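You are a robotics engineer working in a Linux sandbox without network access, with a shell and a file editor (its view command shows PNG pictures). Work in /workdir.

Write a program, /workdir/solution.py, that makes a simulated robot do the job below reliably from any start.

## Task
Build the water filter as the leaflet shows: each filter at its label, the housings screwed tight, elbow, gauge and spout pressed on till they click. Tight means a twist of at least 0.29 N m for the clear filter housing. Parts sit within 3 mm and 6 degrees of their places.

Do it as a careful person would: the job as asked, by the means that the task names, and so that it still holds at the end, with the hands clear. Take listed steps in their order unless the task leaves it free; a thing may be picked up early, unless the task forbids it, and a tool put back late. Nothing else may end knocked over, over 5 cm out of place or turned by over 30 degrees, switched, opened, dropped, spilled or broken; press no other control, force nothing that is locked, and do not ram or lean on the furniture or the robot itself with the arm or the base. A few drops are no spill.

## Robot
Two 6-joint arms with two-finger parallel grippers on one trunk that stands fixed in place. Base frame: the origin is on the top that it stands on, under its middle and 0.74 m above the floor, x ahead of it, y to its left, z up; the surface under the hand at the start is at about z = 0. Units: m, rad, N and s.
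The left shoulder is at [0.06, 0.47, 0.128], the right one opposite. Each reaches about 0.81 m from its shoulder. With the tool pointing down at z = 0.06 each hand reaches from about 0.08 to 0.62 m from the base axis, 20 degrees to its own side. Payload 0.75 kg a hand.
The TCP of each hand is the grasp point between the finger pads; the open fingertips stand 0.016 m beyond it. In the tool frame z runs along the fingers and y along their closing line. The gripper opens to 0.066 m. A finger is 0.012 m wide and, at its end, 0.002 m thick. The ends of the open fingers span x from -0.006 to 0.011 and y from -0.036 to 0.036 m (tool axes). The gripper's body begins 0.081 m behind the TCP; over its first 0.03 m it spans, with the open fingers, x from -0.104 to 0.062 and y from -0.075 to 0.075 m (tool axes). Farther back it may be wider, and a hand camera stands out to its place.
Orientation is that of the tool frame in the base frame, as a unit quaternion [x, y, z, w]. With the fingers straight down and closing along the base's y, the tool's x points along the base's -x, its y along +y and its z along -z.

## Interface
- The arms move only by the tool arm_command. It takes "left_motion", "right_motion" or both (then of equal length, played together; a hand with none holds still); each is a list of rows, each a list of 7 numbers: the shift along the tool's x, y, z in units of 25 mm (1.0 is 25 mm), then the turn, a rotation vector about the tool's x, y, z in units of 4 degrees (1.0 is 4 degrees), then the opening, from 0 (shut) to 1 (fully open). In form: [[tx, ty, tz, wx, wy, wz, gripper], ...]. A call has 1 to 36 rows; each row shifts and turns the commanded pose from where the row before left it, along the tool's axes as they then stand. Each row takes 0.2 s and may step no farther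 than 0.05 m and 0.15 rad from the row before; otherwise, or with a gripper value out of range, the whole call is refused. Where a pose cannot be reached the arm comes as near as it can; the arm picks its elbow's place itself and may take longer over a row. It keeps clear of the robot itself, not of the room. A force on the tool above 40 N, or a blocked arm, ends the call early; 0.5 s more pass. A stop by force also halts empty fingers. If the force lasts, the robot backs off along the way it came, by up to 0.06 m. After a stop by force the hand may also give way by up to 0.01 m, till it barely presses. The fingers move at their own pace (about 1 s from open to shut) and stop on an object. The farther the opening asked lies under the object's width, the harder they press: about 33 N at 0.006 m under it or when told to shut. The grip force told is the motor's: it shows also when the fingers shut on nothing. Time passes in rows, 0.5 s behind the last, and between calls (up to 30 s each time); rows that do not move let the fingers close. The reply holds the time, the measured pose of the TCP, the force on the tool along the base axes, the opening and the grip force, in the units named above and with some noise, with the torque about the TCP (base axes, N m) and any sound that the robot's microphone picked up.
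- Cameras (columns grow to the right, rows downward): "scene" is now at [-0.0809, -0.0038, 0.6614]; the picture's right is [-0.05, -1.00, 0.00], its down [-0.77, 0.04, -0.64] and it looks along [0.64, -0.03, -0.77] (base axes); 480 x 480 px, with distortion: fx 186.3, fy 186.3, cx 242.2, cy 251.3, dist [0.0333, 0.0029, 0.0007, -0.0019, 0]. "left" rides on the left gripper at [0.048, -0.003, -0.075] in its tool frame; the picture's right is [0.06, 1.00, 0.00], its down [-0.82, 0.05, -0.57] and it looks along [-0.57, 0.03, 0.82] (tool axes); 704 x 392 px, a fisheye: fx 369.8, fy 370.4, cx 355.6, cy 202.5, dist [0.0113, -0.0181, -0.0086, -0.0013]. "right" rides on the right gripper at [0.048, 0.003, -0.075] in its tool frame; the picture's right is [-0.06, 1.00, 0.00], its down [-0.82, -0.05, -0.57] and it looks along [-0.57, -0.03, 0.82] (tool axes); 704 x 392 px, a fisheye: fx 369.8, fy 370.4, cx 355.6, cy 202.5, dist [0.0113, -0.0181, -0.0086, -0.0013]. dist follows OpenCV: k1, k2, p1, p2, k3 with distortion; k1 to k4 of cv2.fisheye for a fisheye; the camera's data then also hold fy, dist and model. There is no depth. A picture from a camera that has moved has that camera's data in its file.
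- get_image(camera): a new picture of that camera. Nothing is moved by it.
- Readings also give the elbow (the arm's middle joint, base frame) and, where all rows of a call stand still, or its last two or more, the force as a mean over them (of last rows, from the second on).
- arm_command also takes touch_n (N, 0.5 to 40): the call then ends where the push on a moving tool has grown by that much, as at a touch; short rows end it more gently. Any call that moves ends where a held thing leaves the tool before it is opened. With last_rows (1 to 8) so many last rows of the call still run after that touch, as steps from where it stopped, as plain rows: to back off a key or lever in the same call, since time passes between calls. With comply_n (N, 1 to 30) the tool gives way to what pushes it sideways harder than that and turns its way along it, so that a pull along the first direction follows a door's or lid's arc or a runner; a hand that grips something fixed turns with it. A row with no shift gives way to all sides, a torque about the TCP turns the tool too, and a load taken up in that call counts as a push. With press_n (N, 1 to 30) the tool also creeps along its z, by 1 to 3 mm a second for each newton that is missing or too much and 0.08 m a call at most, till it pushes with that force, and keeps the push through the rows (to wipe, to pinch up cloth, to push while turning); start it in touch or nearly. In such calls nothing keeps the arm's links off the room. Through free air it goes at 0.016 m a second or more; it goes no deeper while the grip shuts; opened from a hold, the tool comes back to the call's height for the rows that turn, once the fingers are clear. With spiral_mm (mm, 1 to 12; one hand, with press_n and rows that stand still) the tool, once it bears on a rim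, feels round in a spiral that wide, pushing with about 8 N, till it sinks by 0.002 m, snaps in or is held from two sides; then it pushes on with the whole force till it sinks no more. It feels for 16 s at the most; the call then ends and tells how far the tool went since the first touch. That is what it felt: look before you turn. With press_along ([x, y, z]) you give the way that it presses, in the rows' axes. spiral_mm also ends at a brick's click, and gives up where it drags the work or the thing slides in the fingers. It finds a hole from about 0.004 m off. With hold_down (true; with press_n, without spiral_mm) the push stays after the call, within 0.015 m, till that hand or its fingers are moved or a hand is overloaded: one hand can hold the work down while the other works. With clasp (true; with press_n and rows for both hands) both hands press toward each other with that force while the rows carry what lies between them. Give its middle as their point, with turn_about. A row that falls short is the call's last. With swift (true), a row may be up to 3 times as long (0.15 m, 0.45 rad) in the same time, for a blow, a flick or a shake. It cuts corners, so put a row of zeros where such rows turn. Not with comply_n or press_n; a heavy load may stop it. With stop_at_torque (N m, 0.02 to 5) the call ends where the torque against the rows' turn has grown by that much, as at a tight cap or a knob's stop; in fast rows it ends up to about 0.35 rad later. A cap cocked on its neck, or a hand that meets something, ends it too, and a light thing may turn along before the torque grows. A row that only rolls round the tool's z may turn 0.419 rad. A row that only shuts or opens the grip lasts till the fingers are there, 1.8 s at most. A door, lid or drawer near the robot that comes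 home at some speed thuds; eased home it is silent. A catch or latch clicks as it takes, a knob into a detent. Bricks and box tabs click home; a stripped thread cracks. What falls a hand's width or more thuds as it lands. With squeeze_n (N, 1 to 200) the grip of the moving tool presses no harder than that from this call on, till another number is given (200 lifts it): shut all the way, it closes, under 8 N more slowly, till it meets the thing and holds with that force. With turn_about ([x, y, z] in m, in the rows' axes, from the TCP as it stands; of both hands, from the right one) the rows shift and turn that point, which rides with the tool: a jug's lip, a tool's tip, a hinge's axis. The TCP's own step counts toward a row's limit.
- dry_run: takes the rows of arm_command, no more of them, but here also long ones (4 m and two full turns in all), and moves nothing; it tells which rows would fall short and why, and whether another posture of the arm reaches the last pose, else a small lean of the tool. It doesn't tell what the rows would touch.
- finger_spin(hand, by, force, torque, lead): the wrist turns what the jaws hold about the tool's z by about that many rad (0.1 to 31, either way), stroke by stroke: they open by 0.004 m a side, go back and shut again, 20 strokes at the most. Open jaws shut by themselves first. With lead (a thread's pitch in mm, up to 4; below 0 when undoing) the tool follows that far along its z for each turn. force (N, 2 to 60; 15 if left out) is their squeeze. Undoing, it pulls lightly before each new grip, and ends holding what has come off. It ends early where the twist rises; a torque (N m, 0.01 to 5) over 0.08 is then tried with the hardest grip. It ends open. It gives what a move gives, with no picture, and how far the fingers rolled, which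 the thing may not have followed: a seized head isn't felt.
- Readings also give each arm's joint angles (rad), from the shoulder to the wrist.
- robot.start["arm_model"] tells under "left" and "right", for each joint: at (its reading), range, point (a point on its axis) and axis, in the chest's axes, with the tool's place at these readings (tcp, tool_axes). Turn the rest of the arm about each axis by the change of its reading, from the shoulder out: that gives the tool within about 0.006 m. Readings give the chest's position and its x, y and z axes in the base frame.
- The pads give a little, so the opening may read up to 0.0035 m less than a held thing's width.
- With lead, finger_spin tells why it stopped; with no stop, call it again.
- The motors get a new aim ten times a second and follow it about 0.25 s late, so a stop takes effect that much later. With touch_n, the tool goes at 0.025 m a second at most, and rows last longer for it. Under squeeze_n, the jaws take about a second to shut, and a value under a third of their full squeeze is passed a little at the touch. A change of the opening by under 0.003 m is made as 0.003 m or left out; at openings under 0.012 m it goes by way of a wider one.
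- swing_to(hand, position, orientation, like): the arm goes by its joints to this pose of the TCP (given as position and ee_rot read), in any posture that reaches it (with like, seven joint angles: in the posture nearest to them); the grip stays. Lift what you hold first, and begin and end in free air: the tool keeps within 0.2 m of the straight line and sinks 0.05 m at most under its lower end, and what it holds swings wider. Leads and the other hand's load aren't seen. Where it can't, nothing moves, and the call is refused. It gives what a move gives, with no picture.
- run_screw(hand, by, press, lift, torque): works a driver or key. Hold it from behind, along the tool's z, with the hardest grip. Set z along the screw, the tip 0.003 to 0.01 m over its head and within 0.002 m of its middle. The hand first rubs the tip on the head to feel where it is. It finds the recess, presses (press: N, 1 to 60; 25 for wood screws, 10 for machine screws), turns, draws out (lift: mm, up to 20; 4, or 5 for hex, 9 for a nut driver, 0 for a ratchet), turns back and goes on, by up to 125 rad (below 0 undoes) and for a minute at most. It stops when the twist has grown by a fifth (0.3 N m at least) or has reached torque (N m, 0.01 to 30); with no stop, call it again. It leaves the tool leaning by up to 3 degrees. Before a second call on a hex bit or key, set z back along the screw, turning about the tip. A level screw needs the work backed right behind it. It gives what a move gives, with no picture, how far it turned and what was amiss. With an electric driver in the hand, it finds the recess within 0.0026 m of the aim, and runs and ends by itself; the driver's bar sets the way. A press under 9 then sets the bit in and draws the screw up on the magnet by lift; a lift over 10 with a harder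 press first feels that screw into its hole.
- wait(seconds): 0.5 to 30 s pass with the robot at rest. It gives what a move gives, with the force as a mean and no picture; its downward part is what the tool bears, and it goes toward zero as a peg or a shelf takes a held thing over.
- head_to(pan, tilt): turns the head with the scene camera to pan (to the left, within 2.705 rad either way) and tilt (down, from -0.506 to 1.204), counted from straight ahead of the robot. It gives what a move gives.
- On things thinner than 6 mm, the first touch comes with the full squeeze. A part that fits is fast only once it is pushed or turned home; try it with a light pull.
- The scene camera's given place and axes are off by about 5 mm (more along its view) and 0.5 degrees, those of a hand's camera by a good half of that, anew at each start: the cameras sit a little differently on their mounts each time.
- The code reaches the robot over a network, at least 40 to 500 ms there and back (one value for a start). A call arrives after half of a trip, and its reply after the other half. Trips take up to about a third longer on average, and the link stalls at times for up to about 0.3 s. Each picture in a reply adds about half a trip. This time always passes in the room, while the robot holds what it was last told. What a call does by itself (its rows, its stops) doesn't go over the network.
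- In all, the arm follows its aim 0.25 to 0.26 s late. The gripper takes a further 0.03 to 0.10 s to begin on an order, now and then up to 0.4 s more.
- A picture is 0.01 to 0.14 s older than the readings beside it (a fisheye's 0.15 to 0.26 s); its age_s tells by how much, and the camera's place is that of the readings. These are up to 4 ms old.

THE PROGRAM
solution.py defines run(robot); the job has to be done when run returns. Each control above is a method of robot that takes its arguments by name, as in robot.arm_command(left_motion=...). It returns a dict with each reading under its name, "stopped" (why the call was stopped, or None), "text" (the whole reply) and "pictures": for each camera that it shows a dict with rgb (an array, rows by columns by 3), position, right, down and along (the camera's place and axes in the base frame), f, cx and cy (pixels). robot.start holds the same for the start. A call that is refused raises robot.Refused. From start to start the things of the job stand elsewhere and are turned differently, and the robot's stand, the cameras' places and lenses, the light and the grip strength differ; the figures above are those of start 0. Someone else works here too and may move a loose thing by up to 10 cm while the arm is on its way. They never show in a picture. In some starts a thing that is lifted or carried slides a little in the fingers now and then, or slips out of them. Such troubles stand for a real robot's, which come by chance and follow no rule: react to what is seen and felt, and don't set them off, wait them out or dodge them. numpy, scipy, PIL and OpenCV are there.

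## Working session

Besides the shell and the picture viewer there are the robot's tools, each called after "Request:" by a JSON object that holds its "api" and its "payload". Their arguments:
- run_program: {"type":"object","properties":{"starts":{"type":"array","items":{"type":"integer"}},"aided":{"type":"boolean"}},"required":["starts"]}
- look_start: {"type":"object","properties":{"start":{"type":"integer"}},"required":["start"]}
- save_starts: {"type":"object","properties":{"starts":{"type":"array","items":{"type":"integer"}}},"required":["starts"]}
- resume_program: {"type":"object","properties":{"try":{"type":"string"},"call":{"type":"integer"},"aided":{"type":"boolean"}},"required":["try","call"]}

Start 0 reads:
time: 0.0
left_position: [0.3414, 0.0872, 0.2272]
left_ee_rot: [0.003, 1.0, 0.007, -0.004]
left_wrist_force: [-0.3, 0.1, 0.3]
left_moment: [0.0, -0.02, 0.01]
left_finger_gap: 0.066
left_gripper_force: 0.1
left_joint angles: [0.937, 0.447, 0.0, 0.942, 0.0, 1.77, 0.93]
left_elbow: [0.169, 0.3219, 0.3729]
right_position: [0.3117, -0.1653, 0.2284]
right_ee_rot: [-0.003, 1.0, -0.005, -0.004]
right_wrist_force: [-0.3, -0.2, 0.3]
right_moment: [0.0, 0.01, 0.01]
right_finger_gap: 0.066
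right_gripper_force: 0.1
right_joint angles: [0.88, 0.131, 0.0, 1.405, 0.0, 1.62, 0.874]
right_elbow: [0.123, -0.3938, 0.418]
chest position: [-0.0001, -0.0001, 0.128]
chest axes: [[1.0, 0.0, 0.0], [0.0, 1.0, 0.0], [0.0, 0.0, 1.0]]
head pan, tilt: [-0.047, 0.873]
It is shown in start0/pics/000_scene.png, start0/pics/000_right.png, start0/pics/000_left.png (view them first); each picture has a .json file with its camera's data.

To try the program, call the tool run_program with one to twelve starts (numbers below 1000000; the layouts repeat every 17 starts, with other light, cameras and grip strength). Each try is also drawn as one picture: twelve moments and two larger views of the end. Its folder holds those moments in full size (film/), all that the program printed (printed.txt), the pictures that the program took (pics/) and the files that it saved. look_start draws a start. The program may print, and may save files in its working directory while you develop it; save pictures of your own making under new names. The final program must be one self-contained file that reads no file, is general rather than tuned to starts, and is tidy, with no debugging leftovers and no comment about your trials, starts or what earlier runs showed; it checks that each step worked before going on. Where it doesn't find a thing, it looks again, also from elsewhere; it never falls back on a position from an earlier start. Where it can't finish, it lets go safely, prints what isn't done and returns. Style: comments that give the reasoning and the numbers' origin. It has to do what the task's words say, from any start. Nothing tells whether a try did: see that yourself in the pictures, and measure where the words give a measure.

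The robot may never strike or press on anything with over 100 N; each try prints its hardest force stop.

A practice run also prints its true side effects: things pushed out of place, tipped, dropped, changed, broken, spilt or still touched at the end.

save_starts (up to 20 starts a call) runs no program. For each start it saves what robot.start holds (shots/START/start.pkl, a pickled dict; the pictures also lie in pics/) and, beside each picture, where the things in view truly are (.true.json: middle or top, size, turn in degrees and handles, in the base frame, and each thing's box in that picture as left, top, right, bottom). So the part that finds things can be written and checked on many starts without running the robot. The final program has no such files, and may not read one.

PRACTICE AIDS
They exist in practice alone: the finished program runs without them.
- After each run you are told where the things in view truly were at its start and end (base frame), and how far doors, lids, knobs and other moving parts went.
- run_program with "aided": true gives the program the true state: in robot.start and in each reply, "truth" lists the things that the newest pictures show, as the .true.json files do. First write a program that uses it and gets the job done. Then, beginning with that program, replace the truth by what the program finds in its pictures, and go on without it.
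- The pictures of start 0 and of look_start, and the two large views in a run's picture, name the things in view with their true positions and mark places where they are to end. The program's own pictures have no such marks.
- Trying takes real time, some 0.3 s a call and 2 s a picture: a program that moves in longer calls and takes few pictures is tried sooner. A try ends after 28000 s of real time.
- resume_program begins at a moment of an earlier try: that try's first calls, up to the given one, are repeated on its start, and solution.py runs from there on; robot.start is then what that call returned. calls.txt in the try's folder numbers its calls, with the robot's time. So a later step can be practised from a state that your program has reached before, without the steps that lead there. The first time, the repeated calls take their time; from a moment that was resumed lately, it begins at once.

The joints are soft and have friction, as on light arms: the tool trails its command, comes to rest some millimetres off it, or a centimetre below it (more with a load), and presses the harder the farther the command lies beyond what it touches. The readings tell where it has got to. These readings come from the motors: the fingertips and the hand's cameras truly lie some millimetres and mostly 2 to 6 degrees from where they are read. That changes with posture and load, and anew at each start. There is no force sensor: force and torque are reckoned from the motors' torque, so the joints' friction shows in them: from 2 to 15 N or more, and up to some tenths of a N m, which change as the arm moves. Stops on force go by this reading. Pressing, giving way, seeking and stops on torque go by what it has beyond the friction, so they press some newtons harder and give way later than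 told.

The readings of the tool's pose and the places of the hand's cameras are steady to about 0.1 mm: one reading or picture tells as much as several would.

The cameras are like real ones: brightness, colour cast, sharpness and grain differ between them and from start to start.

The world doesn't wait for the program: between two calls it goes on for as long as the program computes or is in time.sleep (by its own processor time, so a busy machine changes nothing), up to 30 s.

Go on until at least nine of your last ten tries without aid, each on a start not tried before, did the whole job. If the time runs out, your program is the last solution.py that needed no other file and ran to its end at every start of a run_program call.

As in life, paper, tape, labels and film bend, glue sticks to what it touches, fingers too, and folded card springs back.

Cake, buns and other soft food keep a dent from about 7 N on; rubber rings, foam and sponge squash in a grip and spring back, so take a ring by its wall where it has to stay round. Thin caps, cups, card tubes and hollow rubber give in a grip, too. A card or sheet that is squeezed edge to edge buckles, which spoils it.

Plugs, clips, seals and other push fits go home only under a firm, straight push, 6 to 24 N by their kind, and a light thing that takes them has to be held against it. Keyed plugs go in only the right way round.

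```bash
cd /workdir; ls -laR . | head -50; cat start0/pics/*.json; nproc; free -g; python3 -c "import cv2, scipy, numpy; print(cv2.__version__, scipy.__version__, numpy.__version__)"
```

```text
.:
total 16
drwxr-xr-x  4 agent agent 4096 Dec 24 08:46 .
drwxr-xr-x 22 root  root  4096 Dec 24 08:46 ..
drwxr-xr-x  2 agent agent 4096 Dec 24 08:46 pics
drwxr-xr-x  3 agent agent 4096 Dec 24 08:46 start0

./pics:
total 8
drwxr-xr-x 2 agent agent 4096 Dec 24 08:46 .
drwxr-xr-x 4 agent agent 4096 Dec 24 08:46 ..

./start0:
total 12
drwxr-xr-x 3 agent agent 4096 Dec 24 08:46 .
drwxr-xr-x 4 agent agent 4096 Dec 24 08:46 ..
drwxr-xr-x 2 agent agent 4096 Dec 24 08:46 pics

./start0/pics:
total 1112
drwxr-xr-x 2 agent agent   4096 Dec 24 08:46 .
drwxr-xr-x 3 agent agent   4096 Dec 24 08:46 ..
-rw-r--r-- 1 agent agent    276 Jan  1  1970 000_left.json
-rw-r--r-- 1 agent agent 410353 Jan  1  1970 000_left.png
-rw-r--r-- 1 agent agent    278 Jan  1  1970 000_right.json
-rw-r--r-- 1 agent agent 366973 Jan  1  1970 000_right.png
-rw-r--r-- 1 agent agent    279 Jan  1  1970 000_scene.json
-rw-r--r-- 1 agent agent 335201 Jan  1  1970 000_scene.png
{"position": [0.2939, 0.0833, 0.3036], "right": [-0.0537, 0.9984, 0.0146], "down": [0.8229, 0.0359, 0.5672], "along": [0.5657, 0.0425, -0.8235], "f": 369.8, "cx": 355.6, "cy": 202.5, "fy": 370.4, "dist": [0.0113, -0.0181, -0.0086, -0.0013], "model": "fisheye", "age_s": 0.252}{"position": [0.2659, -0.1619, 0.305], "right": [0.0547, 0.9985, -0.0122], "down": [0.8231, -0.0382, 0.5667], "along": [0.5654, -0.0411, -0.8238], "f": 369.8, "cx": 355.6, "cy": 202.5, "fy": 370.4, "dist": [0.0113, -0.0181, -0.0086, -0.0013], "model": "fisheye", "age_s": 0.211}{"position": [-0.0809, -0.0038, 0.6614], "right": [-0.0473, -0.9989, 0.0], "down": [-0.7656, 0.0362, -0.6423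], "along": [0.6416, -0.0304, -0.7665], "f": 186.3, "cx": 242.2, "cy": 251.3, "fy": 186.3, "dist": [0.0333, 0.0029, 0.0007, -0.0019, 0], "model": "radial", "age_s": 0.035}2
               total        used        free      shared  buff/cache   available
Mem:               3           0           3           0           0           3
Swap:              0           0           0
4.12.0 1.16.1 2.3.5
```

View /workdir/start0/pics/000_scene.png

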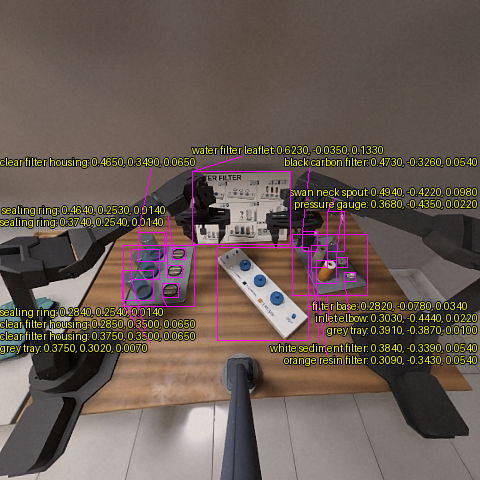

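View /workdir/start0/pics/000_right.png

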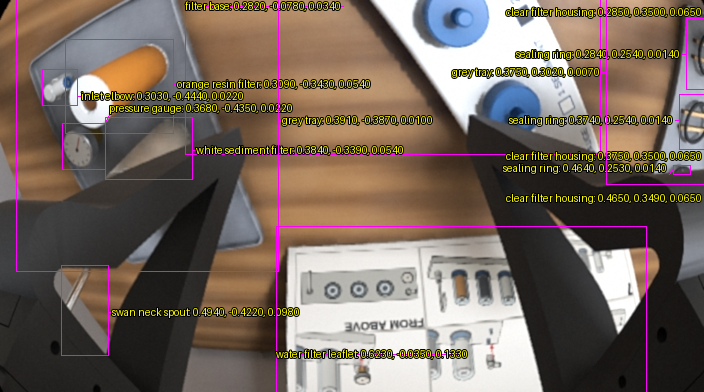

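View /workdir/start0/pics/000_left.png

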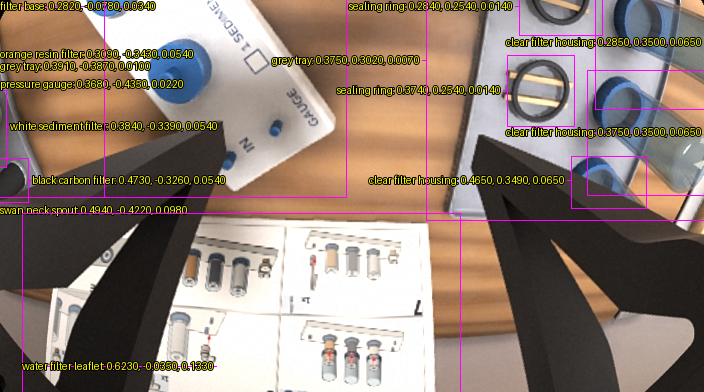

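Request:
{"api": "save_starts", "payload": {"starts": [0,1,2,3,4,5,6,7,8,9,10,11,12,13,14,15,16]}}

```text
shots/0: start.pkl, pics/000_scene.true.json, pics/000_right.true.json, pics/000_left.true.json
shots/1: start.pkl, pics/000_scene.true.json, pics/000_right.true.json, pics/000_left.true.json
shots/2: start.pkl, pics/000_scene.true.json, pics/000_right.true.json, pics/000_left.true.json
shots/3: start.pkl, pics/000_scene.true.json, pics/000_right.true.json, pics/000_left.true.json
shots/4: start.pkl, pics/000_scene.true.json, pics/000_right.true.json, pics/000_left.true.json
shots/5: start.pkl, pics/000_scene.true.json, pics/000_right.true.json, pics/000_left.true.json
shots/6: start.pkl, pics/000_scene.true.json, pics/000_right.true.json, pics/000_left.true.json
shots/7: start.pkl, pics/000_scene.true.json, pics/000_right.true.json, pics/000_left.true.json
shots/8: start.pkl, pics/000_scene.true.json, pics/000_right.true.json, pics/000_left.true.json
shots/9: start.pkl, pics/000_scene.true.json, pics/000_right.true.json, pics/000_left.true.json
shots/10: start.pkl, pics/000_scene.true.json, pics/000_right.true.json, pics/000_left.true.json
shots/11: start.pkl, pics/000_scene.true.json, pics/000_right.true.json, pics/000_left.true.json
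shots/12: start.pkl, pics/000_scene.true.json, pics/000_right.true.json, pics/000_left.true.json
shots/13: start.pkl, pics/000_scene.true.json, pics/000_right.true.json, pics/000_left.true.json
shots/14: start.pkl, pics/000_scene.true.json, pics/000_right.true.json, pics/000_left.true.json
shots/15: start.pkl, pics/000_scene.true.json, pics/000_right.true.json, pics/000_left.true.json
shots/16: start.pkl, pics/000_scene.true.json, pics/000_right.true.json, pics/000_left.true.json
```

```bash
cd /workdir; ls shots/0 shots/0/pics; cat shots/0/pics/000_scene.true.json; echo; python3 -c "
import pickle
d=pickle.load(open('shots/0/start.pkl','rb'))
for k,v in d.items():
    if k=='pictures':
        for c,p in v.items(): print(c,{a:(b if a!='rgb' else b.shape) for a,b in p.items()})
    else: print(k,':',v)
"
```

```text
shots/0:
pics
start.pkl

shots/0/pics:
000_left.json
000_left.png
000_left.true.json
000_right.json
000_right.png
000_right.true.json
000_scene.json
000_scene.png
000_scene.true.json
{"time_s": 0.0, "things": [{"name": "filter base", "centre": [0.282, -0.078, 0.034], "size": [0.4, 0.11, 0.068], "yaw": -145.0, "tilt": 0, "foot_top_z": [0.0, 0.068], "box": [217, 247, 308, 340]}, {"name": "sealing ring", "centre": [0.284, 0.254, 0.014], "size": [0.057, 0.057, 0.004], "yaw": -90.0, "tilt": 0, "foot_top_z": [0.012, 0.016], "box": [162, 283, 178, 297]}, {"name": "white sediment filter", "centre": [0.384, -0.339, 0.054], "size": [0.038, 0.038, 0.1], "yaw": -82.0, "tilt": 0, "foot_top_z": [0.004, 0.104], "box": [311, 245, 327, 267]}, {"name": "sealing ring", "centre": [0.374, 0.254, 0.014], "size": [0.057, 0.057, 0.004], "yaw": -90.0, "tilt": 0, "foot_top_z": [0.012, 0.016], "box": [167, 265, 182, 277]}, {"name": "black carbon filter", "centre": [0.473, -0.326, 0.054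], "size": [0.038, 0.038, 0.1], "yaw": -82.0, "tilt": 0, "foot_top_z": [0.004, 0.104], "box": [302, 231, 317, 251]}, {"name": "sealing ring", "centre": [0.464, 0.253, 0.014], "size": [0.057, 0.057, 0.004], "yaw": -90.0, "tilt": 0, "foot_top_z": [0.012, 0.016], "box": [172, 248, 185, 259]}, {"name": "orange resin filter", "centre": [0.309, -0.343, 0.054], "size": [0.038, 0.038, 0.1], "yaw": -122.0, "tilt": 0, "foot_top_z": [0.004, 0.104], "box": [316, 260, 336, 283]}, {"name": "clear filter housing", "centre": [0.285, 0.35, 0.065], "size": [0.057, 0.057, 0.122], "yaw": -90.0, "tilt": 0, "foot_top_z": [0.004, 0.126], "box": [122, 270, 153, 300]}, {"name": "clear filter housing", "centre": [0.375, 0.35, 0.065], "size": [0.057, 0.057, 0.122], "yaw": -90.0, "tilt": 0, "foot_top_z": [0.004, 0.126], "box": [131, 249, 159, 279]}, {"name": "clear filter housing", "centre": [0.465, 0.349, 0.065], "size": [0.057, 0.057, 0.122], "yaw": -90.0, "tilt": 0, "foot_top_z": [0.004, 0.126], "box": [138, 232, 164, 261]}, {"name": "inlet elbow", "centre": [0.303, -0.444, 0.022], "size": [0.038, 0.022, 0.036], "yaw": -82.0, "tilt": 0, "foot_top_z": [0.004, 0.04], "box": [344, 272, 355, 281]}, {"name": "pressure gauge", "centre": [0.368, -0.435, 0.022], "size": [0.04, 0.04, 0.036], "yaw": -82.0, "tilt": 0, "foot_top_z": [0.004, 0.04], "box": [336, 257, 347, 267]}, {"name": "swan neck spout", "centre": [0.494, -0.422, 0.098], "size": [0.022, 0.087, 0.191], "yaw": 98.0, "tilt": 3, "foot_top_z": [0.0, 0.195], "box": [327, 211, 344, 251]}, {"name": "grey tray", "centre": [0.375, 0.302, 0.007], "size": [0.22, 0.28, 0.013], "yaw": -90.0, "tilt": 0, "foot_top_z": [0.0, 0.013], "box": [123, 245, 194, 306]}, {"name": "grey tray", "centre": [0.391, -0.387, 0.01], "size": [0.2, 0.28, 0.02], "yaw": -82.0,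 "tilt": 0, "foot_top_z": [0.0, 0.02], "box": [292, 234, 367, 295]}, {"name": "water filter leaflet", "centre": [0.623, -0.035, 0.133], "size": [0.42, 0.193, 0.265], "yaw": -90.0, "tilt": 0, "foot_top_z": [0.0, 0.265], "box": [192, 171, 290, 244]}]}
stopped : None
text : time: 0.0
left_position: [0.3414, 0.0872, 0.2272]
left_ee_rot: [0.003, 1.0, 0.007, -0.004]
left_wrist_force: [-0.3, 0.1, 0.3]
left_moment: [0.0, -0.02, 0.01]
left_finger_gap: 0.066
left_gripper_force: 0.1
left_joint angles: [0.937, 0.447, 0.0, 0.942, 0.0, 1.77, 0.93]
left_elbow: [0.169, 0.3219, 0.3729]
right_position: [0.3117, -0.1653, 0.2284]
right_ee_rot: [-0.003, 1.0, -0.005, -0.004]
right_wrist_force: [-0.3, -0.2, 0.3]
right_moment: [0.0, 0.01, 0.01]
right_finger_gap: 0.066
right_gripper_force: 0.1
right_joint angles: [0.88, 0.131, 0.0, 1.405, 0.0, 1.62, 0.874]
right_elbow: [0.123, -0.3938, 0.418]
chest position: [-0.0001, -0.0001, 0.128]
chest axes: [[1.0, 0.0, 0.0], [0.0, 1.0, 0.0], [0.0, 0.0, 1.0]]
head pan, tilt: [-0.047, 0.873]
time : 0.0
left_position : [0.3414, 0.0872, 0.2272]
left_ee_rot : [0.003, 1.0, 0.007, -0.004]
left_wrist_force : [-0.3, 0.1, 0.3]
left_moment : [0.0, -0.02, 0.01]
left_finger_gap : 0.066
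left_gripper_force : 0.1
left_joint angles : [0.937, 0.447, 0.0, 0.942, 0.0, 1.77, 0.93]
left_elbow : [0.169, 0.3219, 0.3729]
right_position : [0.3117, -0.1653, 0.2284]
right_ee_rot : [-0.003, 1.0, -0.005, -0.004]
right_wrist_force : [-0.3, -0.2, 0.3]
right_moment : [0.0, 0.01, 0.01]
right_finger_gap : 0.066
right_gripper_force : 0.1
right_joint angles : [0.88, 0.131, 0.0, 1.405, 0.0, 1.62, 0.874]
right_elbow : [0.123, -0.3938, 0.418]
chest position : [-0.0001, -0.0001, 0.128]
chest axes : [[1.0, 0.0, 0.0], [0.0, 1.0, 0.0], [0.0, 0.0, 1.0]]
head pan, tilt : [-0.047, 0.873]
scene {'position': array([-0.0809, -0.0038,  0.6614]), 'right': array([-0.0473, -0.9989,  0.    ]), 'down': array([-0.7656,  0.0362, -0.6423]), 'along': array([ 0.6416, -0.0304, -0.7665]), 'f': 186.3, 'cx': 242.2, 'cy': 251.3, 'fy': 186.3, 'dist': array([ 0.0333,  0.0029,  0.0007, -0.0019,  0.    ]), 'model': 'radial', 'age_s': 0.035, 'rgb': (480, 480, 3)}
right {'position': array([ 0.2659, -0.1619,  0.305 ]), 'right': array([ 0.0547,  0.9985, -0.0122]), 'down': array([ 0.8231, -0.0382,  0.5667]), 'along': array([ 0.5654, -0.0411, -0.8238]), 'f': 369.8, 'cx': 355.6, 'cy': 202.5, 'fy': 370.4, 'dist': array([ 0.0113, -0.0181, -0.0086, -0.0013]), 'model': 'fisheye', 'age_s': 0.211, 'rgb': (392, 704, 3)}
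left {'position': array([0.2939, 0.0833, 0.3036]), 'right': array([-0.0537,  0.9984,  0.0146]), 'down': array([0.8229, 0.0359, 0.5672]), 'along': array([ 0.5657,  0.0425, -0.8235]), 'f': 369.8, 'cx': 355.6, 'cy': 202.5, 'fy': 370.4, 'dist': array([ 0.0113, -0.0181, -0.0086, -0.0013]), 'model': 'fisheye', 'age_s': 0.252, 'rgb': (392, 704, 3)}
arm_model : {'left': {'at': [0.93759, 0.44698, 0.0, 0.94283, -0.0007, 1.76924, 0.93061], 'range': [[-3.05433, 3.05433], [-1.81514, 1.22173], [0.0, 0.0], [0.03491, 3.10669], [-3.05433, 3.05433], [-1.8326, 2.19911], [-3.05433, 3.05433]], 'point': [[0.06, 0.47, -0.048], [0.06, 0.47, 0.0], [0.06, 0.47, 0.0], [0.1685, 0.3222, 0.2448], [0.2849, 0.1636, 0.2808], [0.3431, 0.0843, 0.2988], [0.3421, 0.0858, 0.1941]], 'axis': [[0.0, 0.0, -1.0], [0.8061, 0.5918, 0.0], [0.0, 0.0, 0.0], [0.8061, 0.5918, 0.0], [-0.5821, 0.7929, -0.18], [0.806, 0.5919, 0.0007], [0.0097, -0.0145, 0.9998]], 'slides': [False, False, False, False, False, False, False], 'tcp': [0.3413, 0.0872, 0.0991], 'tool_axes': [[-0.9999, 0.0059, 0.009], [0.0061, 0.9999, 0.0144], [-0.0089, 0.0145, -0.9999]]}, 'right': {'at': [0.88017, 0.13107, 0.0, 1.40499, 0.00087, 1.61984, 0.87389], 'range': [[-3.05433, 3.05433], [-1.81514, 1.22173], [0.0, 0.0], [0.03491, 3.10669], [-3.05433, 3.05433], [-1.8326, 2.19911], [-3.05433, 3.05433]], 'point': [[0.06, -0.47, -0.048], [0.06, -0.47, 0.0], [0.06, -0.47, 0.0], [0.1226, -0.3943, 0.2897], [0.2499, -0.2402, 0.2966], [0.3136, -0.1632, 0.3001], [0.3126, -0.1643, 0.1953]], 'axis': [[0.0, 0.0, 1.0], [-0.7708, 0.6371, 0.0], [0.0, 0.0, 0.0], [-0.7708, 0.6371, 0.0], [0.6367, 0.7703, 0.0346], [-0.7708, 0.6371, 0.0008], [-0.0098, -0.0106, -0.9999]], 'slides': [False, False, False, False, False, False, False], 'tcp': [0.3117, -0.1653, 0.1003], 'tool_axes':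 [[-0.9999, -0.0054, 0.0091], [-0.0055, 0.9999, -0.0105], [-0.009, -0.0106, -0.9999]]}}
```

```bash
cd /workdir; cat > summ.py <<'E'
import json,glob,pickle
for s in range(17):
    th={}
    L=[]
    for c in ['scene','left','right']:
        for t in json.load(open(f'shots/{s}/pics/000_{c}.true.json'))['things']:
            k=(t['name'],tuple(t['centre']))
            if k not in th: th[k]=t
    d=pickle.load(open(f'shots/{s}/start.pkl','rb'))
    print('== start',s,d['left_position'],d['right_position'],d['head pan, tilt'], d['chest position'])
    for t in th.values():
        print('  ',t['name'],t['centre'],t['size'],t['yaw'],t['tilt'],t['foot_top_z'],{k:v for k,v in t.items() if k not in('name','centre','size','yaw','tilt','foot_top_z','box')} or '')
E
python3 summ.py | head -120
python3 -c "
import pickle,numpy as np
from PIL import Image
ims=[pickle.load(open(f'shots/{s}/start.pkl','rb'))['pictures']['scene']['rgb'][150:390,80:400] for s in range(17)]
ims+= [ims[0]*0]*3
Image.fromarray(np.vstack([np.hstack(ims[i*5:i*5+5]) for i in range(4)])).save('/tmp/all.png')
"
```

```text
== start 0 [0.3414, 0.0872, 0.2272] [0.3117, -0.1653, 0.2284] [-0.047, 0.873] [-0.0001, -0.0001, 0.128]
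   filter base [0.282, -0.078, 0.034] [0.4, 0.11, 0.068] -145.0 0 [0.0, 0.068] 
   sealing ring [0.284, 0.254, 0.014] [0.057, 0.057, 0.004] -90.0 0 [0.012, 0.016] 
   white sediment filter [0.384, -0.339, 0.054] [0.038, 0.038, 0.1] -82.0 0 [0.004, 0.104] 
   sealing ring [0.374, 0.254, 0.014] [0.057, 0.057, 0.004] -90.0 0 [0.012, 0.016] 
   black carbon filter [0.473, -0.326, 0.054] [0.038, 0.038, 0.1] -82.0 0 [0.004, 0.104] 
   sealing ring [0.464, 0.253, 0.014] [0.057, 0.057, 0.004] -90.0 0 [0.012, 0.016] 
   orange resin filter [0.309, -0.343, 0.054] [0.038, 0.038, 0.1] -122.0 0 [0.004, 0.104] 
   clear filter housing [0.285, 0.35, 0.065] [0.057, 0.057, 0.122] -90.0 0 [0.004, 0.126] 
   clear filter housing [0.375, 0.35, 0.065] [0.057, 0.057, 0.122] -90.0 0 [0.004, 0.126] 
   clear filter housing [0.465, 0.349, 0.065] [0.057, 0.057, 0.122] -90.0 0 [0.004, 0.126] 
   inlet elbow [0.303, -0.444, 0.022] [0.038, 0.022, 0.036] -82.0 0 [0.004, 0.04] 
   pressure gauge [0.368, -0.435, 0.022] [0.04, 0.04, 0.036] -82.0 0 [0.004, 0.04] 
   swan neck spout [0.494, -0.422, 0.098] [0.022, 0.087, 0.191] 98.0 3 [0.0, 0.195] 
   grey tray [0.375, 0.302, 0.007] [0.22, 0.28, 0.013] -90.0 0 [0.0, 0.013] 
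   grey tray [0.391, -0.387, 0.01] [0.2, 0.28, 0.02] -82.0 0 [0.0, 0.02] 
   water filter leaflet [0.623, -0.035, 0.133] [0.42, 0.193, 0.265] -90.0 0 [0.0, 0.265] 
== start 1 [0.365, 0.2023, 0.2281] [0.2621, -0.1202, 0.2288] [0.042, 1.021] [0.0001, 0.0001, 0.1277]
   filter base [0.343, 0.017, 0.034] [0.4, 0.11, 0.068] -69.0 0 [0.0, 0.068] 
   sealing ring [0.288, 0.307, 0.014] [0.057, 0.057, 0.004] -90.0 0 [0.012, 0.016] 
   white sediment filter [0.386, -0.282, 0.054] [0.038, 0.038, 0.1] -90.0 0 [0.004, 0.104] 
   sealing ring [0.378, 0.307, 0.014] [0.057, 0.057, 0.004] -90.0 0 [0.012, 0.016] 
   black carbon filter [0.476, -0.283, 0.054] [0.038, 0.038, 0.1] -90.0 0 [0.004, 0.104] 
   sealing ring [0.468, 0.307, 0.014] [0.057, 0.057, 0.004] -90.0 0 [0.012, 0.016] 
   orange resin filter [0.326, -0.252, 0.054] [0.038, 0.038, 0.1] 155.0 0 [0.004, 0.104] 
   clear filter housing [0.288, 0.403, 0.065] [0.057, 0.057, 0.122] -90.0 0 [0.004, 0.126] 
   clear filter housing [0.378, 0.403, 0.065] [0.057, 0.057, 0.122] -90.0 0 [0.004, 0.126] 
   clear filter housing [0.468, 0.403, 0.065] [0.057, 0.057, 0.122] -90.0 0 [0.004, 0.126] 
   inlet elbow [0.291, -0.373, 0.022] [0.038, 0.022, 0.036] -90.0 0 [0.004, 0.04] 
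   pressure gauge [0.356, -0.375, 0.022] [0.04, 0.04, 0.036] -90.0 0 [0.004, 0.04] 
   swan neck spout [0.483, -0.381, 0.098] [0.022, 0.087, 0.191] 90.0 3 [0.0, 0.195] 
   grey tray [0.378, 0.355, 0.007] [0.22, 0.28, 0.013] -90.0 0 [0.0, 0.013] 
   water filter leaflet [0.591, 0.009, 0.133] [0.42, 0.193, 0.265] -90.0 0 [0.0, 0.265] 
   grey tray [0.386, -0.33, 0.01] [0.2, 0.28, 0.02] -90.0 0 [0.0, 0.02] 
== start 2 [0.3235, 0.14, 0.2282] [0.3301, -0.1246, 0.2695] [0.073, 1.049] [0.0, 0.0003, 0.1279]
   filter base [0.295, -0.054, 0.034] [0.4, 0.11, 0.068] -13.0 0 [0.0, 0.068] 
   sealing ring [0.254, 0.307, 0.014] [0.057, 0.057, 0.004] -94.0 0 [0.012, 0.016] 
   white sediment filter [0.363, -0.263, 0.054] [0.038, 0.038, 0.1] 51.0 0 [0.004, 0.104] 
   sealing ring [0.344, 0.3, 0.014] [0.057, 0.057, 0.004] -94.0 0 [0.012, 0.016] 
   black carbon filter [0.475, -0.281, 0.054] [0.038, 0.038, 0.1] -89.0 0 [0.004, 0.104] 
   sealing ring [0.433, 0.293, 0.014] [0.057, 0.057, 0.004] -94.0 0 [0.012, 0.016] 
   orange resin filter [0.283, -0.265, 0.054] [0.038, 0.038, 0.1] 48.0 0 [0.004, 0.104] 
   clear filter housing [0.261, 0.403, 0.065] [0.057, 0.057, 0.122] -94.0 0 [0.004, 0.126] 
   clear filter housing [0.351, 0.396, 0.065] [0.057, 0.057, 0.122] -94.0 0 [0.004, 0.126] 
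   clear filter housing [0.441, 0.389, 0.065] [0.057, 0.057, 0.122] -94.0 0 [0.004, 0.126] 
   inlet elbow [0.291, -0.375, 0.022] [0.038, 0.022, 0.036] -89.0 0 [0.004, 0.04] 
   pressure gauge [0.356, -0.376, 0.022] [0.04, 0.04, 0.036] -89.0 0 [0.004, 0.04] 
   swan neck spout [0.483, -0.379, 0.098] [0.022, 0.087, 0.191] 91.0 3 [0.0, 0.195] 
   grey tray [0.347, 0.348, 0.007] [0.22, 0.28, 0.013] -94.0 0 [0.0, 0.013] 
   water filter leaflet [0.624, 0.016, 0.133] [0.42, 0.193, 0.265] -90.0 0 [0.0, 0.265] 
   grey tray [0.385, -0.33, 0.01] [0.2, 0.28, 0.02] -89.0 0 [0.0, 0.02] 
== start 3 [0.2803, 0.0679, 0.2662] [0.322, -0.1435, 0.2525] [-0.009, 0.974] [-0.0, -0.0, 0.1281]
   filter base [0.307, -0.036, 0.034] [0.4, 0.11, 0.068] -91.0 0 [0.0, 0.068] 
   sealing ring [0.215, 0.251, 0.014] [0.057, 0.057, 0.004] -91.0 0 [0.012, 0.016] 
   white sediment filter [0.358, -0.384, 0.054] [0.038, 0.038, 0.1] 99.0 0 [0.004, 0.104] 
   sealing ring [0.305, 0.25, 0.014] [0.057, 0.057, 0.004] -91.0 0 [0.012, 0.016] 
   black carbon filter [0.417, -0.328, 0.054] [0.038, 0.038, 0.1] -87.0 0 [0.004, 0.104] 
   sealing ring [0.395, 0.249, 0.014] [0.057, 0.057, 0.004] -91.0 0 [0.012, 0.016] 
   orange resin filter [0.27, -0.323, 0.054] [0.038, 0.038, 0.1] -73.0 0 [0.004, 0.104] 
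   clear filter housing [0.217, 0.347, 0.065] [0.057, 0.057, 0.122] -91.0 0 [0.004, 0.126] 
   clear filter housing [0.307, 0.346, 0.065] [0.057, 0.057, 0.122] -91.0 0 [0.004, 0.126] 
   clear filter housing [0.397, 0.345, 0.065] [0.057, 0.057, 0.122] -91.0 0 [0.004, 0.126] 
   inlet elbow [0.237, -0.43, 0.022] [0.038, 0.022, 0.036] -87.0 0 [0.004, 0.04] 
   pressure gauge [0.302, -0.428, 0.022] [0.04, 0.04, 0.036] -87.0 0 [0.004, 0.04] 
   swan neck spout [0.43, -0.426, 0.098] [0.022, 0.087, 0.191] 93.0 3 [0.0, 0.195] 
   water filter leaflet [0.567, 0.005, 0.133] [0.42, 0.193, 0.265] -91.0 0 [0.0, 0.265] 
   grey tray [0.33, -0.381, 0.01] [0.2, 0.28, 0.02] -87.0 0 [0.0, 0.02] 
   grey tray [0.306, 0.298, 0.007] [0.22, 0.28, 0.013] -91.0 0 [0.0, 0.013] 
== start 4 [0.3139, 0.162, 0.2712] [0.2725, -0.0934, 0.284] [0.044, 0.92] [-0.0, 0.0001, 0.1281]
   filter base [0.285, 0.022, 0.034] [0.4, 0.11, 0.068] -141.0 0 [0.0, 0.068] 
   sealing ring [0.285, 0.311, 0.014] [0.057, 0.057, 0.004] -91.0 0 [0.012, 0.016] 
   white sediment filter [0.399, -0.303, 0.054] [0.038, 0.038, 0.1] -94.0 0 [0.004, 0.104] 
   sealing ring [0.375, 0.309, 0.014] [0.057, 0.057, 0.004] -91.0 0 [0.012, 0.016] 
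   black carbon filter [0.468, -0.267, 0.054] [0.038, 0.038, 0.1] -90.0 0 [0.004, 0.104] 
   sealing ring [0.465, 0.308, 0.014] [0.057, 0.057, 0.004] -91.0 0 [0.012, 0.016] 
   orange resin filter [0.278, -0.297, 0.054] [0.038, 0.038, 0.1] 93.0 0 [0.004, 0.104] 
   clear filter housing [0.287, 0.407, 0.065] [0.057, 0.057, 0.122] -91.0 0 [0.004, 0.126] 
   clear filter housing [0.377, 0.405, 0.065] [0.057, 0.057, 0.122] -91.0 0 [0.004, 0.126] 
   clear filter housing [0.467, 0.404, 0.065] [0.057, 0.057, 0.122] -91.0 0 [0.004, 0.126] 
   inlet elbow [0.283, -0.359, 0.022] [0.038, 0.022, 0.036] -90.0 0 [0.004, 0.04] 
   pressure gauge [0.348, -0.36, 0.022] [0.04, 0.04, 0.036] -90.0 0 [0.004, 0.04] 
   swan neck spout [0.475, -0.365, 0.098] [0.022, 0.087, 0.191] 90.0 3 [0.0, 0.195] 
   grey tray [0.376, 0.357, 0.007] [0.22, 0.28, 0.013] -91.0 0 [0.0, 0.013] 
   grey tray [0.378, -0.315, 0.01] [0.2, 0.28, 0.02] -90.0 0 [0.0, 0.02] 
   water filter leaflet [0.623, 0.015, 0.133] [0.42, 0.193, 0.265] -90.0 0 [0.0, 0.265] 
== start 5 [0.3612, 0.2089, 0.2283] [0.3957, -0.4692, 0.2214] [0.056, 1.054] [0.0, -0.0001, 0.1277]
   filter base [0.272, 0.011, 0.034] [0.4, 0.11, 0.068] -44.0 0 [0.0, 0.068] 
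   sealing ring [0.235, 0.31, 0.014] [0.057, 0.057, 0.004] -90.0 0 [0.012, 0.016] 
   white sediment filter [0.313, -0.246, 0.054] [0.038, 0.038, 0.1] -73.0 0 [0.004, 0.104] 
   sealing ring [0.325, 0.309, 0.014] [0.057, 0.057, 0.004] -90.0 0 [0.012, 0.016] 
   black carbon filter [0.418, -0.267, 0.054] [0.038, 0.038, 0.1] -90.0 0 [0.004, 0.104] 
   sealing ring [0.415, 0.309, 0.014] [0.057, 0.057, 0.004] -90.0 0 [0.012, 0.016] 
   orange resin filter [0.265, -0.302, 0.054] [0.038, 0.038, 0.1] 178.0 0 [0.004, 0.104] 
   clear filter housing [0.235, 0.406, 0.065] [0.057, 0.057, 0.122] -90.0 0 [0.004, 0.126] 
   clear filter housing [0.325, 0.405, 0.065] [0.057, 0.057, 0.122] -90.0 0 [0.004, 0.126] 
   clear filter housing [0.415, 0.405, 0.065] [0.057, 0.057, 0.122] -90.0 0 [0.004, 0.126] 
   inlet elbow [0.233, -0.359, 0.022] [0.038, 0.022, 0.036] -90.0 0 [0.004, 0.04] 
   pressure gauge [0.298, -0.36, 0.022] [0.04, 0.04, 0.036] -90.0 0 [0.004, 0.04] 
   swan neck spout [0.425, -0.365, 0.098] [0.022, 0.087, 0.191] 90.0 3 [0.0, 0.195] 
   grey tray [0.325, 0.357, 0.007] [0.22, 0.28, 0.013] -90.0 0 [0.0, 0.013] 
   grey tray [0.328, -0.315, 0.01] [0.2, 0.28, 0.02] -90.0 0 [0.0, 0.02] 
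   water filter leaflet [0.58, 0.023, 0.133] [0.42, 0.193, 0.265] -90.0 0 [0.0, 0.265] 
== start 6 [0.3232, 0.1408, 0.2278] [0.3275, -0.13, 0.2574] [0.08, 0.983] [0.0, -0.0001, 0.1278]
   filter base [0.311, 0.011, 0.034] [0.4, 0.11, 0.068] -134.0 0 [0.0, 0.068] 
   sealing ring [0.275, 0.295, 0.014] [0.057, 0.057, 0.004] -90.0 0 [0.012, 0.016] 
   white sediment filter [0.367, -0.248, 0.054] [0.038, 0.038, 0.1] 152.0 0 [0.004, 0.104] 
   sealing ring [0.365, 0.296, 0.014] [0.057, 0.057, 0.004] -90.0 0 [0.012, 0.016] 
   black carbon filter [0.472, -0.267, 0.054] [0.038, 0.038, 0.1] -88.0 0 [0.004, 0.104] 
   sealing ring [0.455, 0.296, 0.014] [0.057, 0.057, 0.004] -90.0 0 [0.012, 0.016] 
   orange resin filter [0.288, -0.244, 0.054] [0.038, 0.038, 0.1] 43.0 0 [0.004, 0.104] 
   clear filter housing [0.275, 0.391, 0.065] [0.057, 0.057, 0.122] -90.0 0 [0.004, 0.126] 
   clear filter housing [0.365, 0.392, 0.065] [0.057, 0.057, 0.122] -90.0 0 [0.004, 0.126] 
   clear filter housing [0.455, 0.392, 0.065] [0.057, 0.057, 0.122] -90.0 0 [0.004, 0.126] 
   inlet elbow [0.29, -0.365, 0.022] [0.038, 0.022, 0.036] -88.0 0 [0.004, 0.04] 
   pressure gauge [0.355, -0.364, 0.022] [0.04, 0.04, 0.036] -88.0 0 [0.004, 0.04] 
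   swan neck spout [0.483, -0.364, 0.098] [0.022, 0.087, 0.191] 92.0 3 [0.0, 0.195] 
   grey tray [0.365, 0.344, 0.007] [0.22, 0.28, 0.013] -90.0 0 [0.0, 0.013] 
   grey tray [0.384, -0.318, 0.01] [0.2, 0.28, 0.02] -88.0 0 [0.0, 0.02] 
   water filter leaflet [0.623, 0.015, 0.133] [0.42, 0.193, 0.265] -90.0 0 [0.0, 0.265] 
== start 7 [0.3198, 0.1493, 0.2766] [0.2998, -0.1874, 0.2973] [0.052, 0.991] [-0.0001, 0.0001, 0.1281]Traceback (most recent call last):
  File "/workdir/summ.py", line 12, in <module>
    print('  ',t['name'],t['centre'],t['size'],t['yaw'],t['tilt'],t['foot_top_z'],{k:v for k,v in t.items() if k not in('name','centre','size','yaw','tilt','foot_top_z','box')} or '')
    ~~~~~^^^^^^^^^^^^^^^^^^^^^^^^^^^^^^^^^^^^^^^^^^^^^^^^^^^^^^^^^^^^^^^^^^^^^^^^^^^^^^^^^^^^^^^^^^^^^^^^^^^^^^^^^^^^^^^^^^^^^^^^^^^^^^^^^^^^^^^^^^^^^^^^^^^^^^^^^^^^^^^^^^^^^^^^^^^^^^
BrokenPipeError: [Errno 32] Broken pipe
```

View /tmp/all.png

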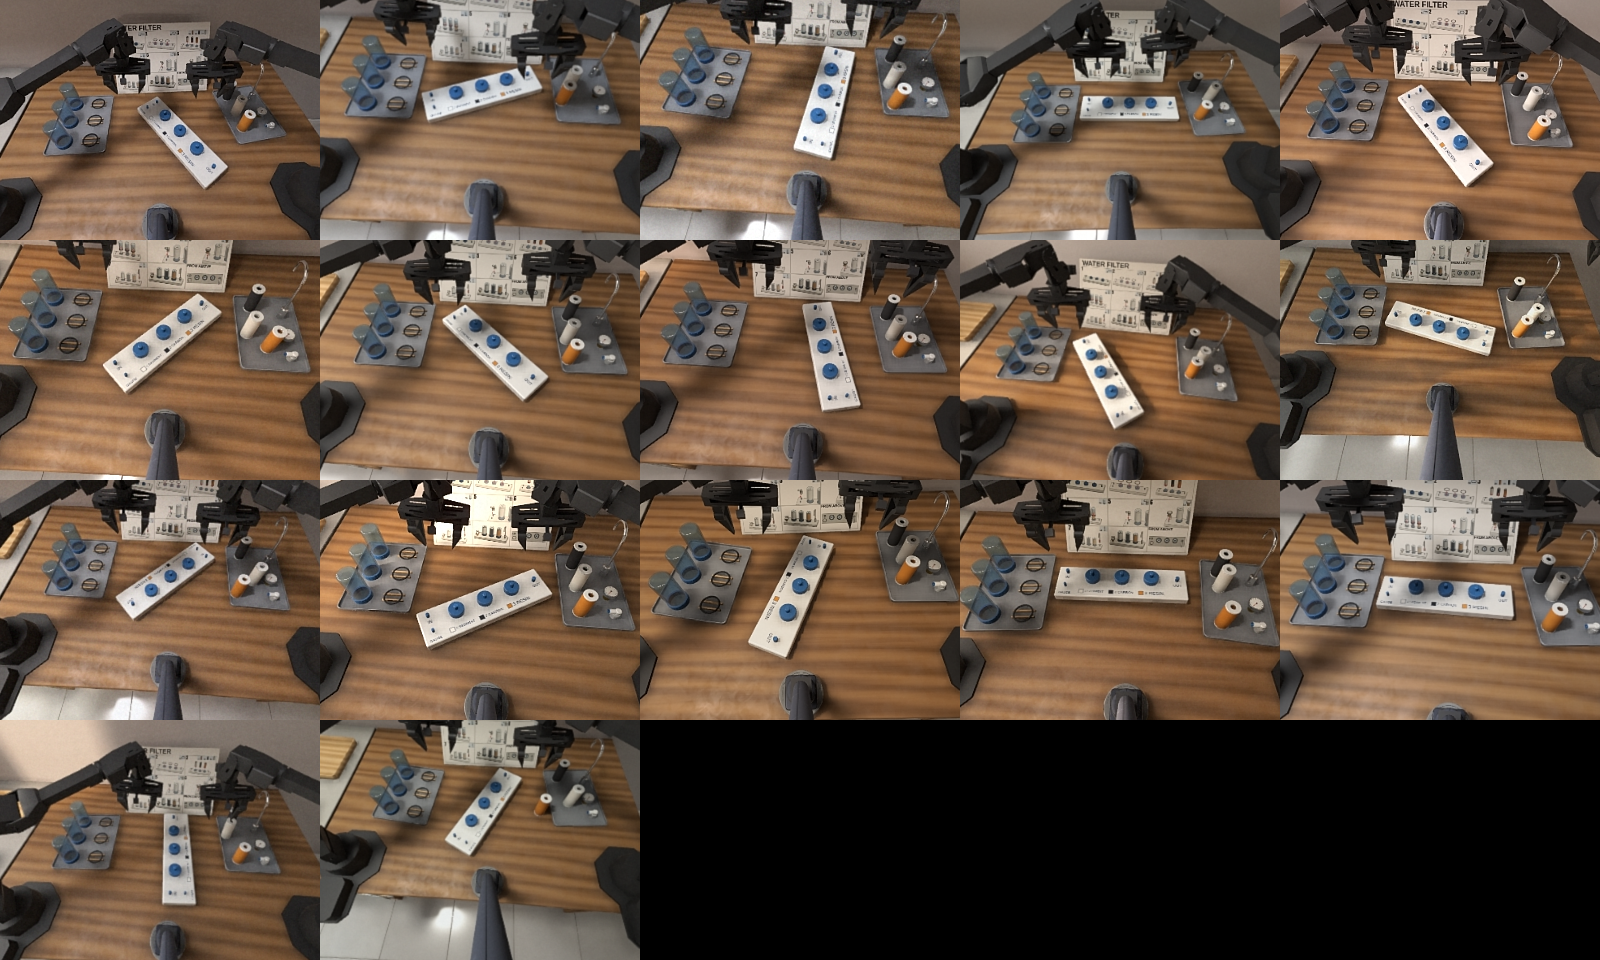

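```bash
cd /workdir; python3 summ.py | grep -E "start|filter base|leaflet|spout|tray" | cut -c1-100 | tail -61
```

```text
   water filter leaflet [0.623, 0.015, 0.133] [0.42, 0.193, 0.265] -90.0 0 [0.0, 0.265] 
== start 7 [0.3198, 0.1493, 0.2766] [0.2998, -0.1874, 0.2973] [0.052, 0.991] [-0.0001, 0.0001, 0.128
   filter base [0.295, -0.066, 0.034] [0.4, 0.11, 0.068] 11.0 0 [0.0, 0.068] 
   swan neck spout [0.472, -0.384, 0.098] [0.022, 0.087, 0.191] 93.0 3 [0.0, 0.195] 
   grey tray [0.36, 0.348, 0.007] [0.22, 0.28, 0.013] -91.0 0 [0.0, 0.013] 
   grey tray [0.371, -0.339, 0.01] [0.2, 0.28, 0.02] -87.0 0 [0.0, 0.02] 
   water filter leaflet [0.63, 0.01, 0.133] [0.42, 0.193, 0.265] -90.0 0 [0.0, 0.265] 
== start 8 [0.2936, 0.1963, 0.2721] [0.3434, -0.0809, 0.2268] [0.094, 0.881] [0.0, 0.0001, 0.1279]
   filter base [0.281, 0.106, 0.034] [0.4, 0.11, 0.068] 34.0 0 [0.0, 0.068] 
   swan neck spout [0.464, -0.339, 0.098] [0.022, 0.087, 0.191] 88.0 3 [0.0, 0.195] 
   grey tray [0.368, -0.285, 0.01] [0.2, 0.28, 0.02] -92.0 0 [0.0, 0.02] 
   water filter leaflet [0.624, 0.05, 0.133] [0.42, 0.193, 0.265] -91.0 0 [0.0, 0.265] 
   grey tray [0.372, 0.404, 0.007] [0.22, 0.28, 0.013] -89.0 0 [0.0, 0.013] 
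== start 9 [0.3173, 0.1545, 0.2282] [0.3957, -0.4695, 0.2216] [0.028, 1.117] [0.0001, 0.0, 0.1278]
   filter base [0.264, 0.016, 0.034] [0.4, 0.11, 0.068] 73.0 0 [0.0, 0.068] 
   swan neck spout [0.434, -0.372, 0.098] [0.022, 0.087, 0.191] 94.0 3 [0.0, 0.195] 
   grey tray [0.333, -0.329, 0.01] [0.2, 0.28, 0.02] -86.0 0 [0.0, 0.02] 
   grey tray [0.328, 0.355, 0.007] [0.22, 0.28, 0.013] -90.0 0 [0.0, 0.013] 
   water filter leaflet [0.582, 0.047, 0.133] [0.42, 0.193, 0.265] -91.0 0 [0.0, 0.265] 
== start 10 [0.3294, 0.1257, 0.2555] [0.3263, -0.1333, 0.2277] [0.063, 0.998] [0.0, -0.0001, 0.1282]
   filter base [0.324, 0.012, 0.034] [0.4, 0.11, 0.068] 133.0 0 [0.0, 0.068] 
   swan neck spout [0.456, -0.371, 0.098] [0.022, 0.087, 0.191] 88.0 4 [0.0, 0.195] 
   grey tray [0.361, -0.317, 0.01] [0.2, 0.28, 0.02] -92.0 0 [0.0, 0.02] 
   grey tray [0.373, 0.353, 0.007] [0.22, 0.28, 0.013] -91.0 0 [0.0, 0.013] 
   water filter leaflet [0.623, 0.015, 0.133] [0.42, 0.193, 0.265] -90.0 0 [0.0, 0.265] 
== start 11 [0.3244, 0.1376, 0.228] [0.3334, -0.1143, 0.228] [0.063, 0.953] [-0.0002, -0.0001, 0.128
   filter base [0.272, 0.016, 0.034] [0.4, 0.11, 0.068] -61.0 0 [0.0, 0.068] 
   swan neck spout [0.464, -0.364, 0.098] [0.022, 0.087, 0.191] 90.0 3 [0.0, 0.195] 
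   grey tray [0.367, -0.313, 0.01] [0.2, 0.28, 0.02] -90.0 0 [0.0, 0.02] 
   grey tray [0.378, 0.355, 0.007] [0.22, 0.28, 0.013] -90.0 0 [0.0, 0.013] 
   water filter leaflet [0.623, 0.015, 0.133] [0.42, 0.193, 0.265] -90.0 0 [0.0, 0.265] 
== start 12 [0.3337, 0.1129, 0.2276] [0.3166, -0.1562, 0.2622] [-0.028, 1.018] [0.0001, -0.0001, 0.1
   filter base [0.288, 0.008, 0.034] [0.4, 0.11, 0.068] 157.0 0 [0.0, 0.068] 
   swan neck spout [0.477, -0.424, 0.098] [0.022, 0.087, 0.191] 89.0 3 [0.0, 0.195] 
   grey tray [0.342, 0.288, 0.007] [0.22, 0.28, 0.013] -101.0 0 [0.0, 0.013] 
   water filter leaflet [0.626, -0.011, 0.133] [0.42, 0.193, 0.265] -89.0 0 [0.0, 0.265] 
   grey tray [0.381, -0.372, 0.01] [0.2, 0.28, 0.02] -91.0 0 [0.0, 0.02] 
== start 13 [0.3135, 0.1622, 0.2284] [0.396, -0.471, 0.2257] [0.037, 0.967] [0.0, 0.0001, 0.1281]
   filter base [0.344, 0.023, 0.034] [0.4, 0.11, 0.068] -90.0 0 [0.0, 0.068] 
   swan neck spout [0.406, -0.384, 0.098] [0.022, 0.087, 0.191] 84.0 3 [0.0, 0.195] 
   grey tray [0.314, -0.324, 0.01] [0.2, 0.28, 0.02] -96.0 0 [0.0, 0.02] 
   grey tray [0.326, 0.358, 0.007] [0.22, 0.28, 0.013] -87.0 0 [0.0, 0.013] 
   water filter leaflet [0.583, 0.009, 0.133] [0.42, 0.193, 0.265] -90.0 0 [0.0, 0.265] 
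== start 14 [0.3053, 0.1785, 0.2941] [0.3239, -0.1402, 0.272] [0.058, 0.913] [-0.0, -0.0001, 0.128]
   filter base [0.349, 0.025, 0.034] [0.4, 0.11, 0.068] -92.0 0 [0.0, 0.068] 
   swan neck spout [0.461, -0.373, 0.098] [0.022, 0.087, 0.191] 94.0 3 [0.0, 0.195] 
   grey tray [0.36, -0.331, 0.01] [0.2, 0.28, 0.02] -86.0 0 [0.0, 0.02] 
   grey tray [0.378, 0.355, 0.007] [0.22, 0.28, 0.013] -90.0 0 [0.0, 0.013] 
   water filter leaflet [0.603, 0.011, 0.133] [0.42, 0.193, 0.265] -89.0 0 [0.0, 0.265] 
== start 15 [0.3348, 0.1098, 0.2281] [0.3193, -0.1498, 0.2283] [0.052, 0.867] [0.0001, -0.0001, 0.12
   filter base [0.304, -0.028, 0.034] [0.4, 0.11, 0.068] 2.0 0 [0.0, 0.068] 
   swan neck spout [0.475, -0.365, 0.098] [0.022, 0.087, 0.191] 90.0 3 [0.0, 0.195] 
   grey tray [0.378, -0.315, 0.01] [0.2, 0.28, 0.02] -90.0 0 [0.0, 0.02] 
   grey tray [0.358, 0.348, 0.007] [0.22, 0.28, 0.013] -88.0 0 [0.0, 0.013] 
   water filter leaflet [0.623, 0.015, 0.133] [0.42, 0.193, 0.265] -90.0 0 [0.0, 0.265] 
== start 16 [0.3136, 0.1638, 0.2865] [0.3299, -0.1234, 0.2278] [0.07, 1.1] [-0.0002, -0.0002, 0.128]
   filter base [0.287, 0.018, 0.034] [0.4, 0.11, 0.068] -28.0 0 [0.0, 0.068] 
   swan neck spout [0.479, -0.374, 0.098] [0.022, 0.087, 0.191] 95.0 3 [0.0, 0.195] 
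   grey tray [0.377, -0.333, 0.01] [0.2, 0.28, 0.02] -85.0 0 [0.0, 0.02] 
   grey tray [0.348, 0.34, 0.007] [0.22, 0.28, 0.013] -95.0 0 [0.0, 0.013] 
   water filter leaflet [0.618, 0.021, 0.133] [0.42, 0.193, 0.265] -89.0 0 [0.0, 0.265] 
```

Request:
{"api": "look_start", "payload": {"start": 13}}

```text
time: 0.0
left_position: [0.3135, 0.1622, 0.2284]
left_ee_rot: [0.002, 1.0, 0.006, -0.005]
left_wrist_force: [-0.1, 1.4, 0.3]
left_moment: [-0.01, 0.0, -0.03]
left_finger_gap: 0.066
left_gripper_force: 0.0
left_joint angles: [0.881, 0.145, 0.0, 1.386, 0.0, 1.627, 0.878]
left_elbow: [0.1249, 0.391, 0.4159]
right_position: [0.396, -0.471, 0.2257]
right_ee_rot: [0.001, 1.0, 0.0, -0.005]
right_wrist_force: [-0.2, 0.5, -0.3]
right_moment: [0.0, -0.01, 0.02]
right_finger_gap: 0.066
right_gripper_force: 0.1
right_joint angles: [-0.002, -0.07, 0.0, 1.662, 0.0, 1.562, -0.002]
right_elbow: [0.0977, -0.47, 0.4311]
chest position: [0.0, 0.0001, 0.1281]
chest axes: [[1.0, 0.0, 0.0], [0.0, 1.0, 0.0], [0.0, 0.0, 1.0]]
head pan, tilt: [0.037, 0.967]
pictures: runs/002_start13/pics/000_scene.png, runs/002_start13/pics/000_right.png, runs/002_start13/pics/000_left.png
```

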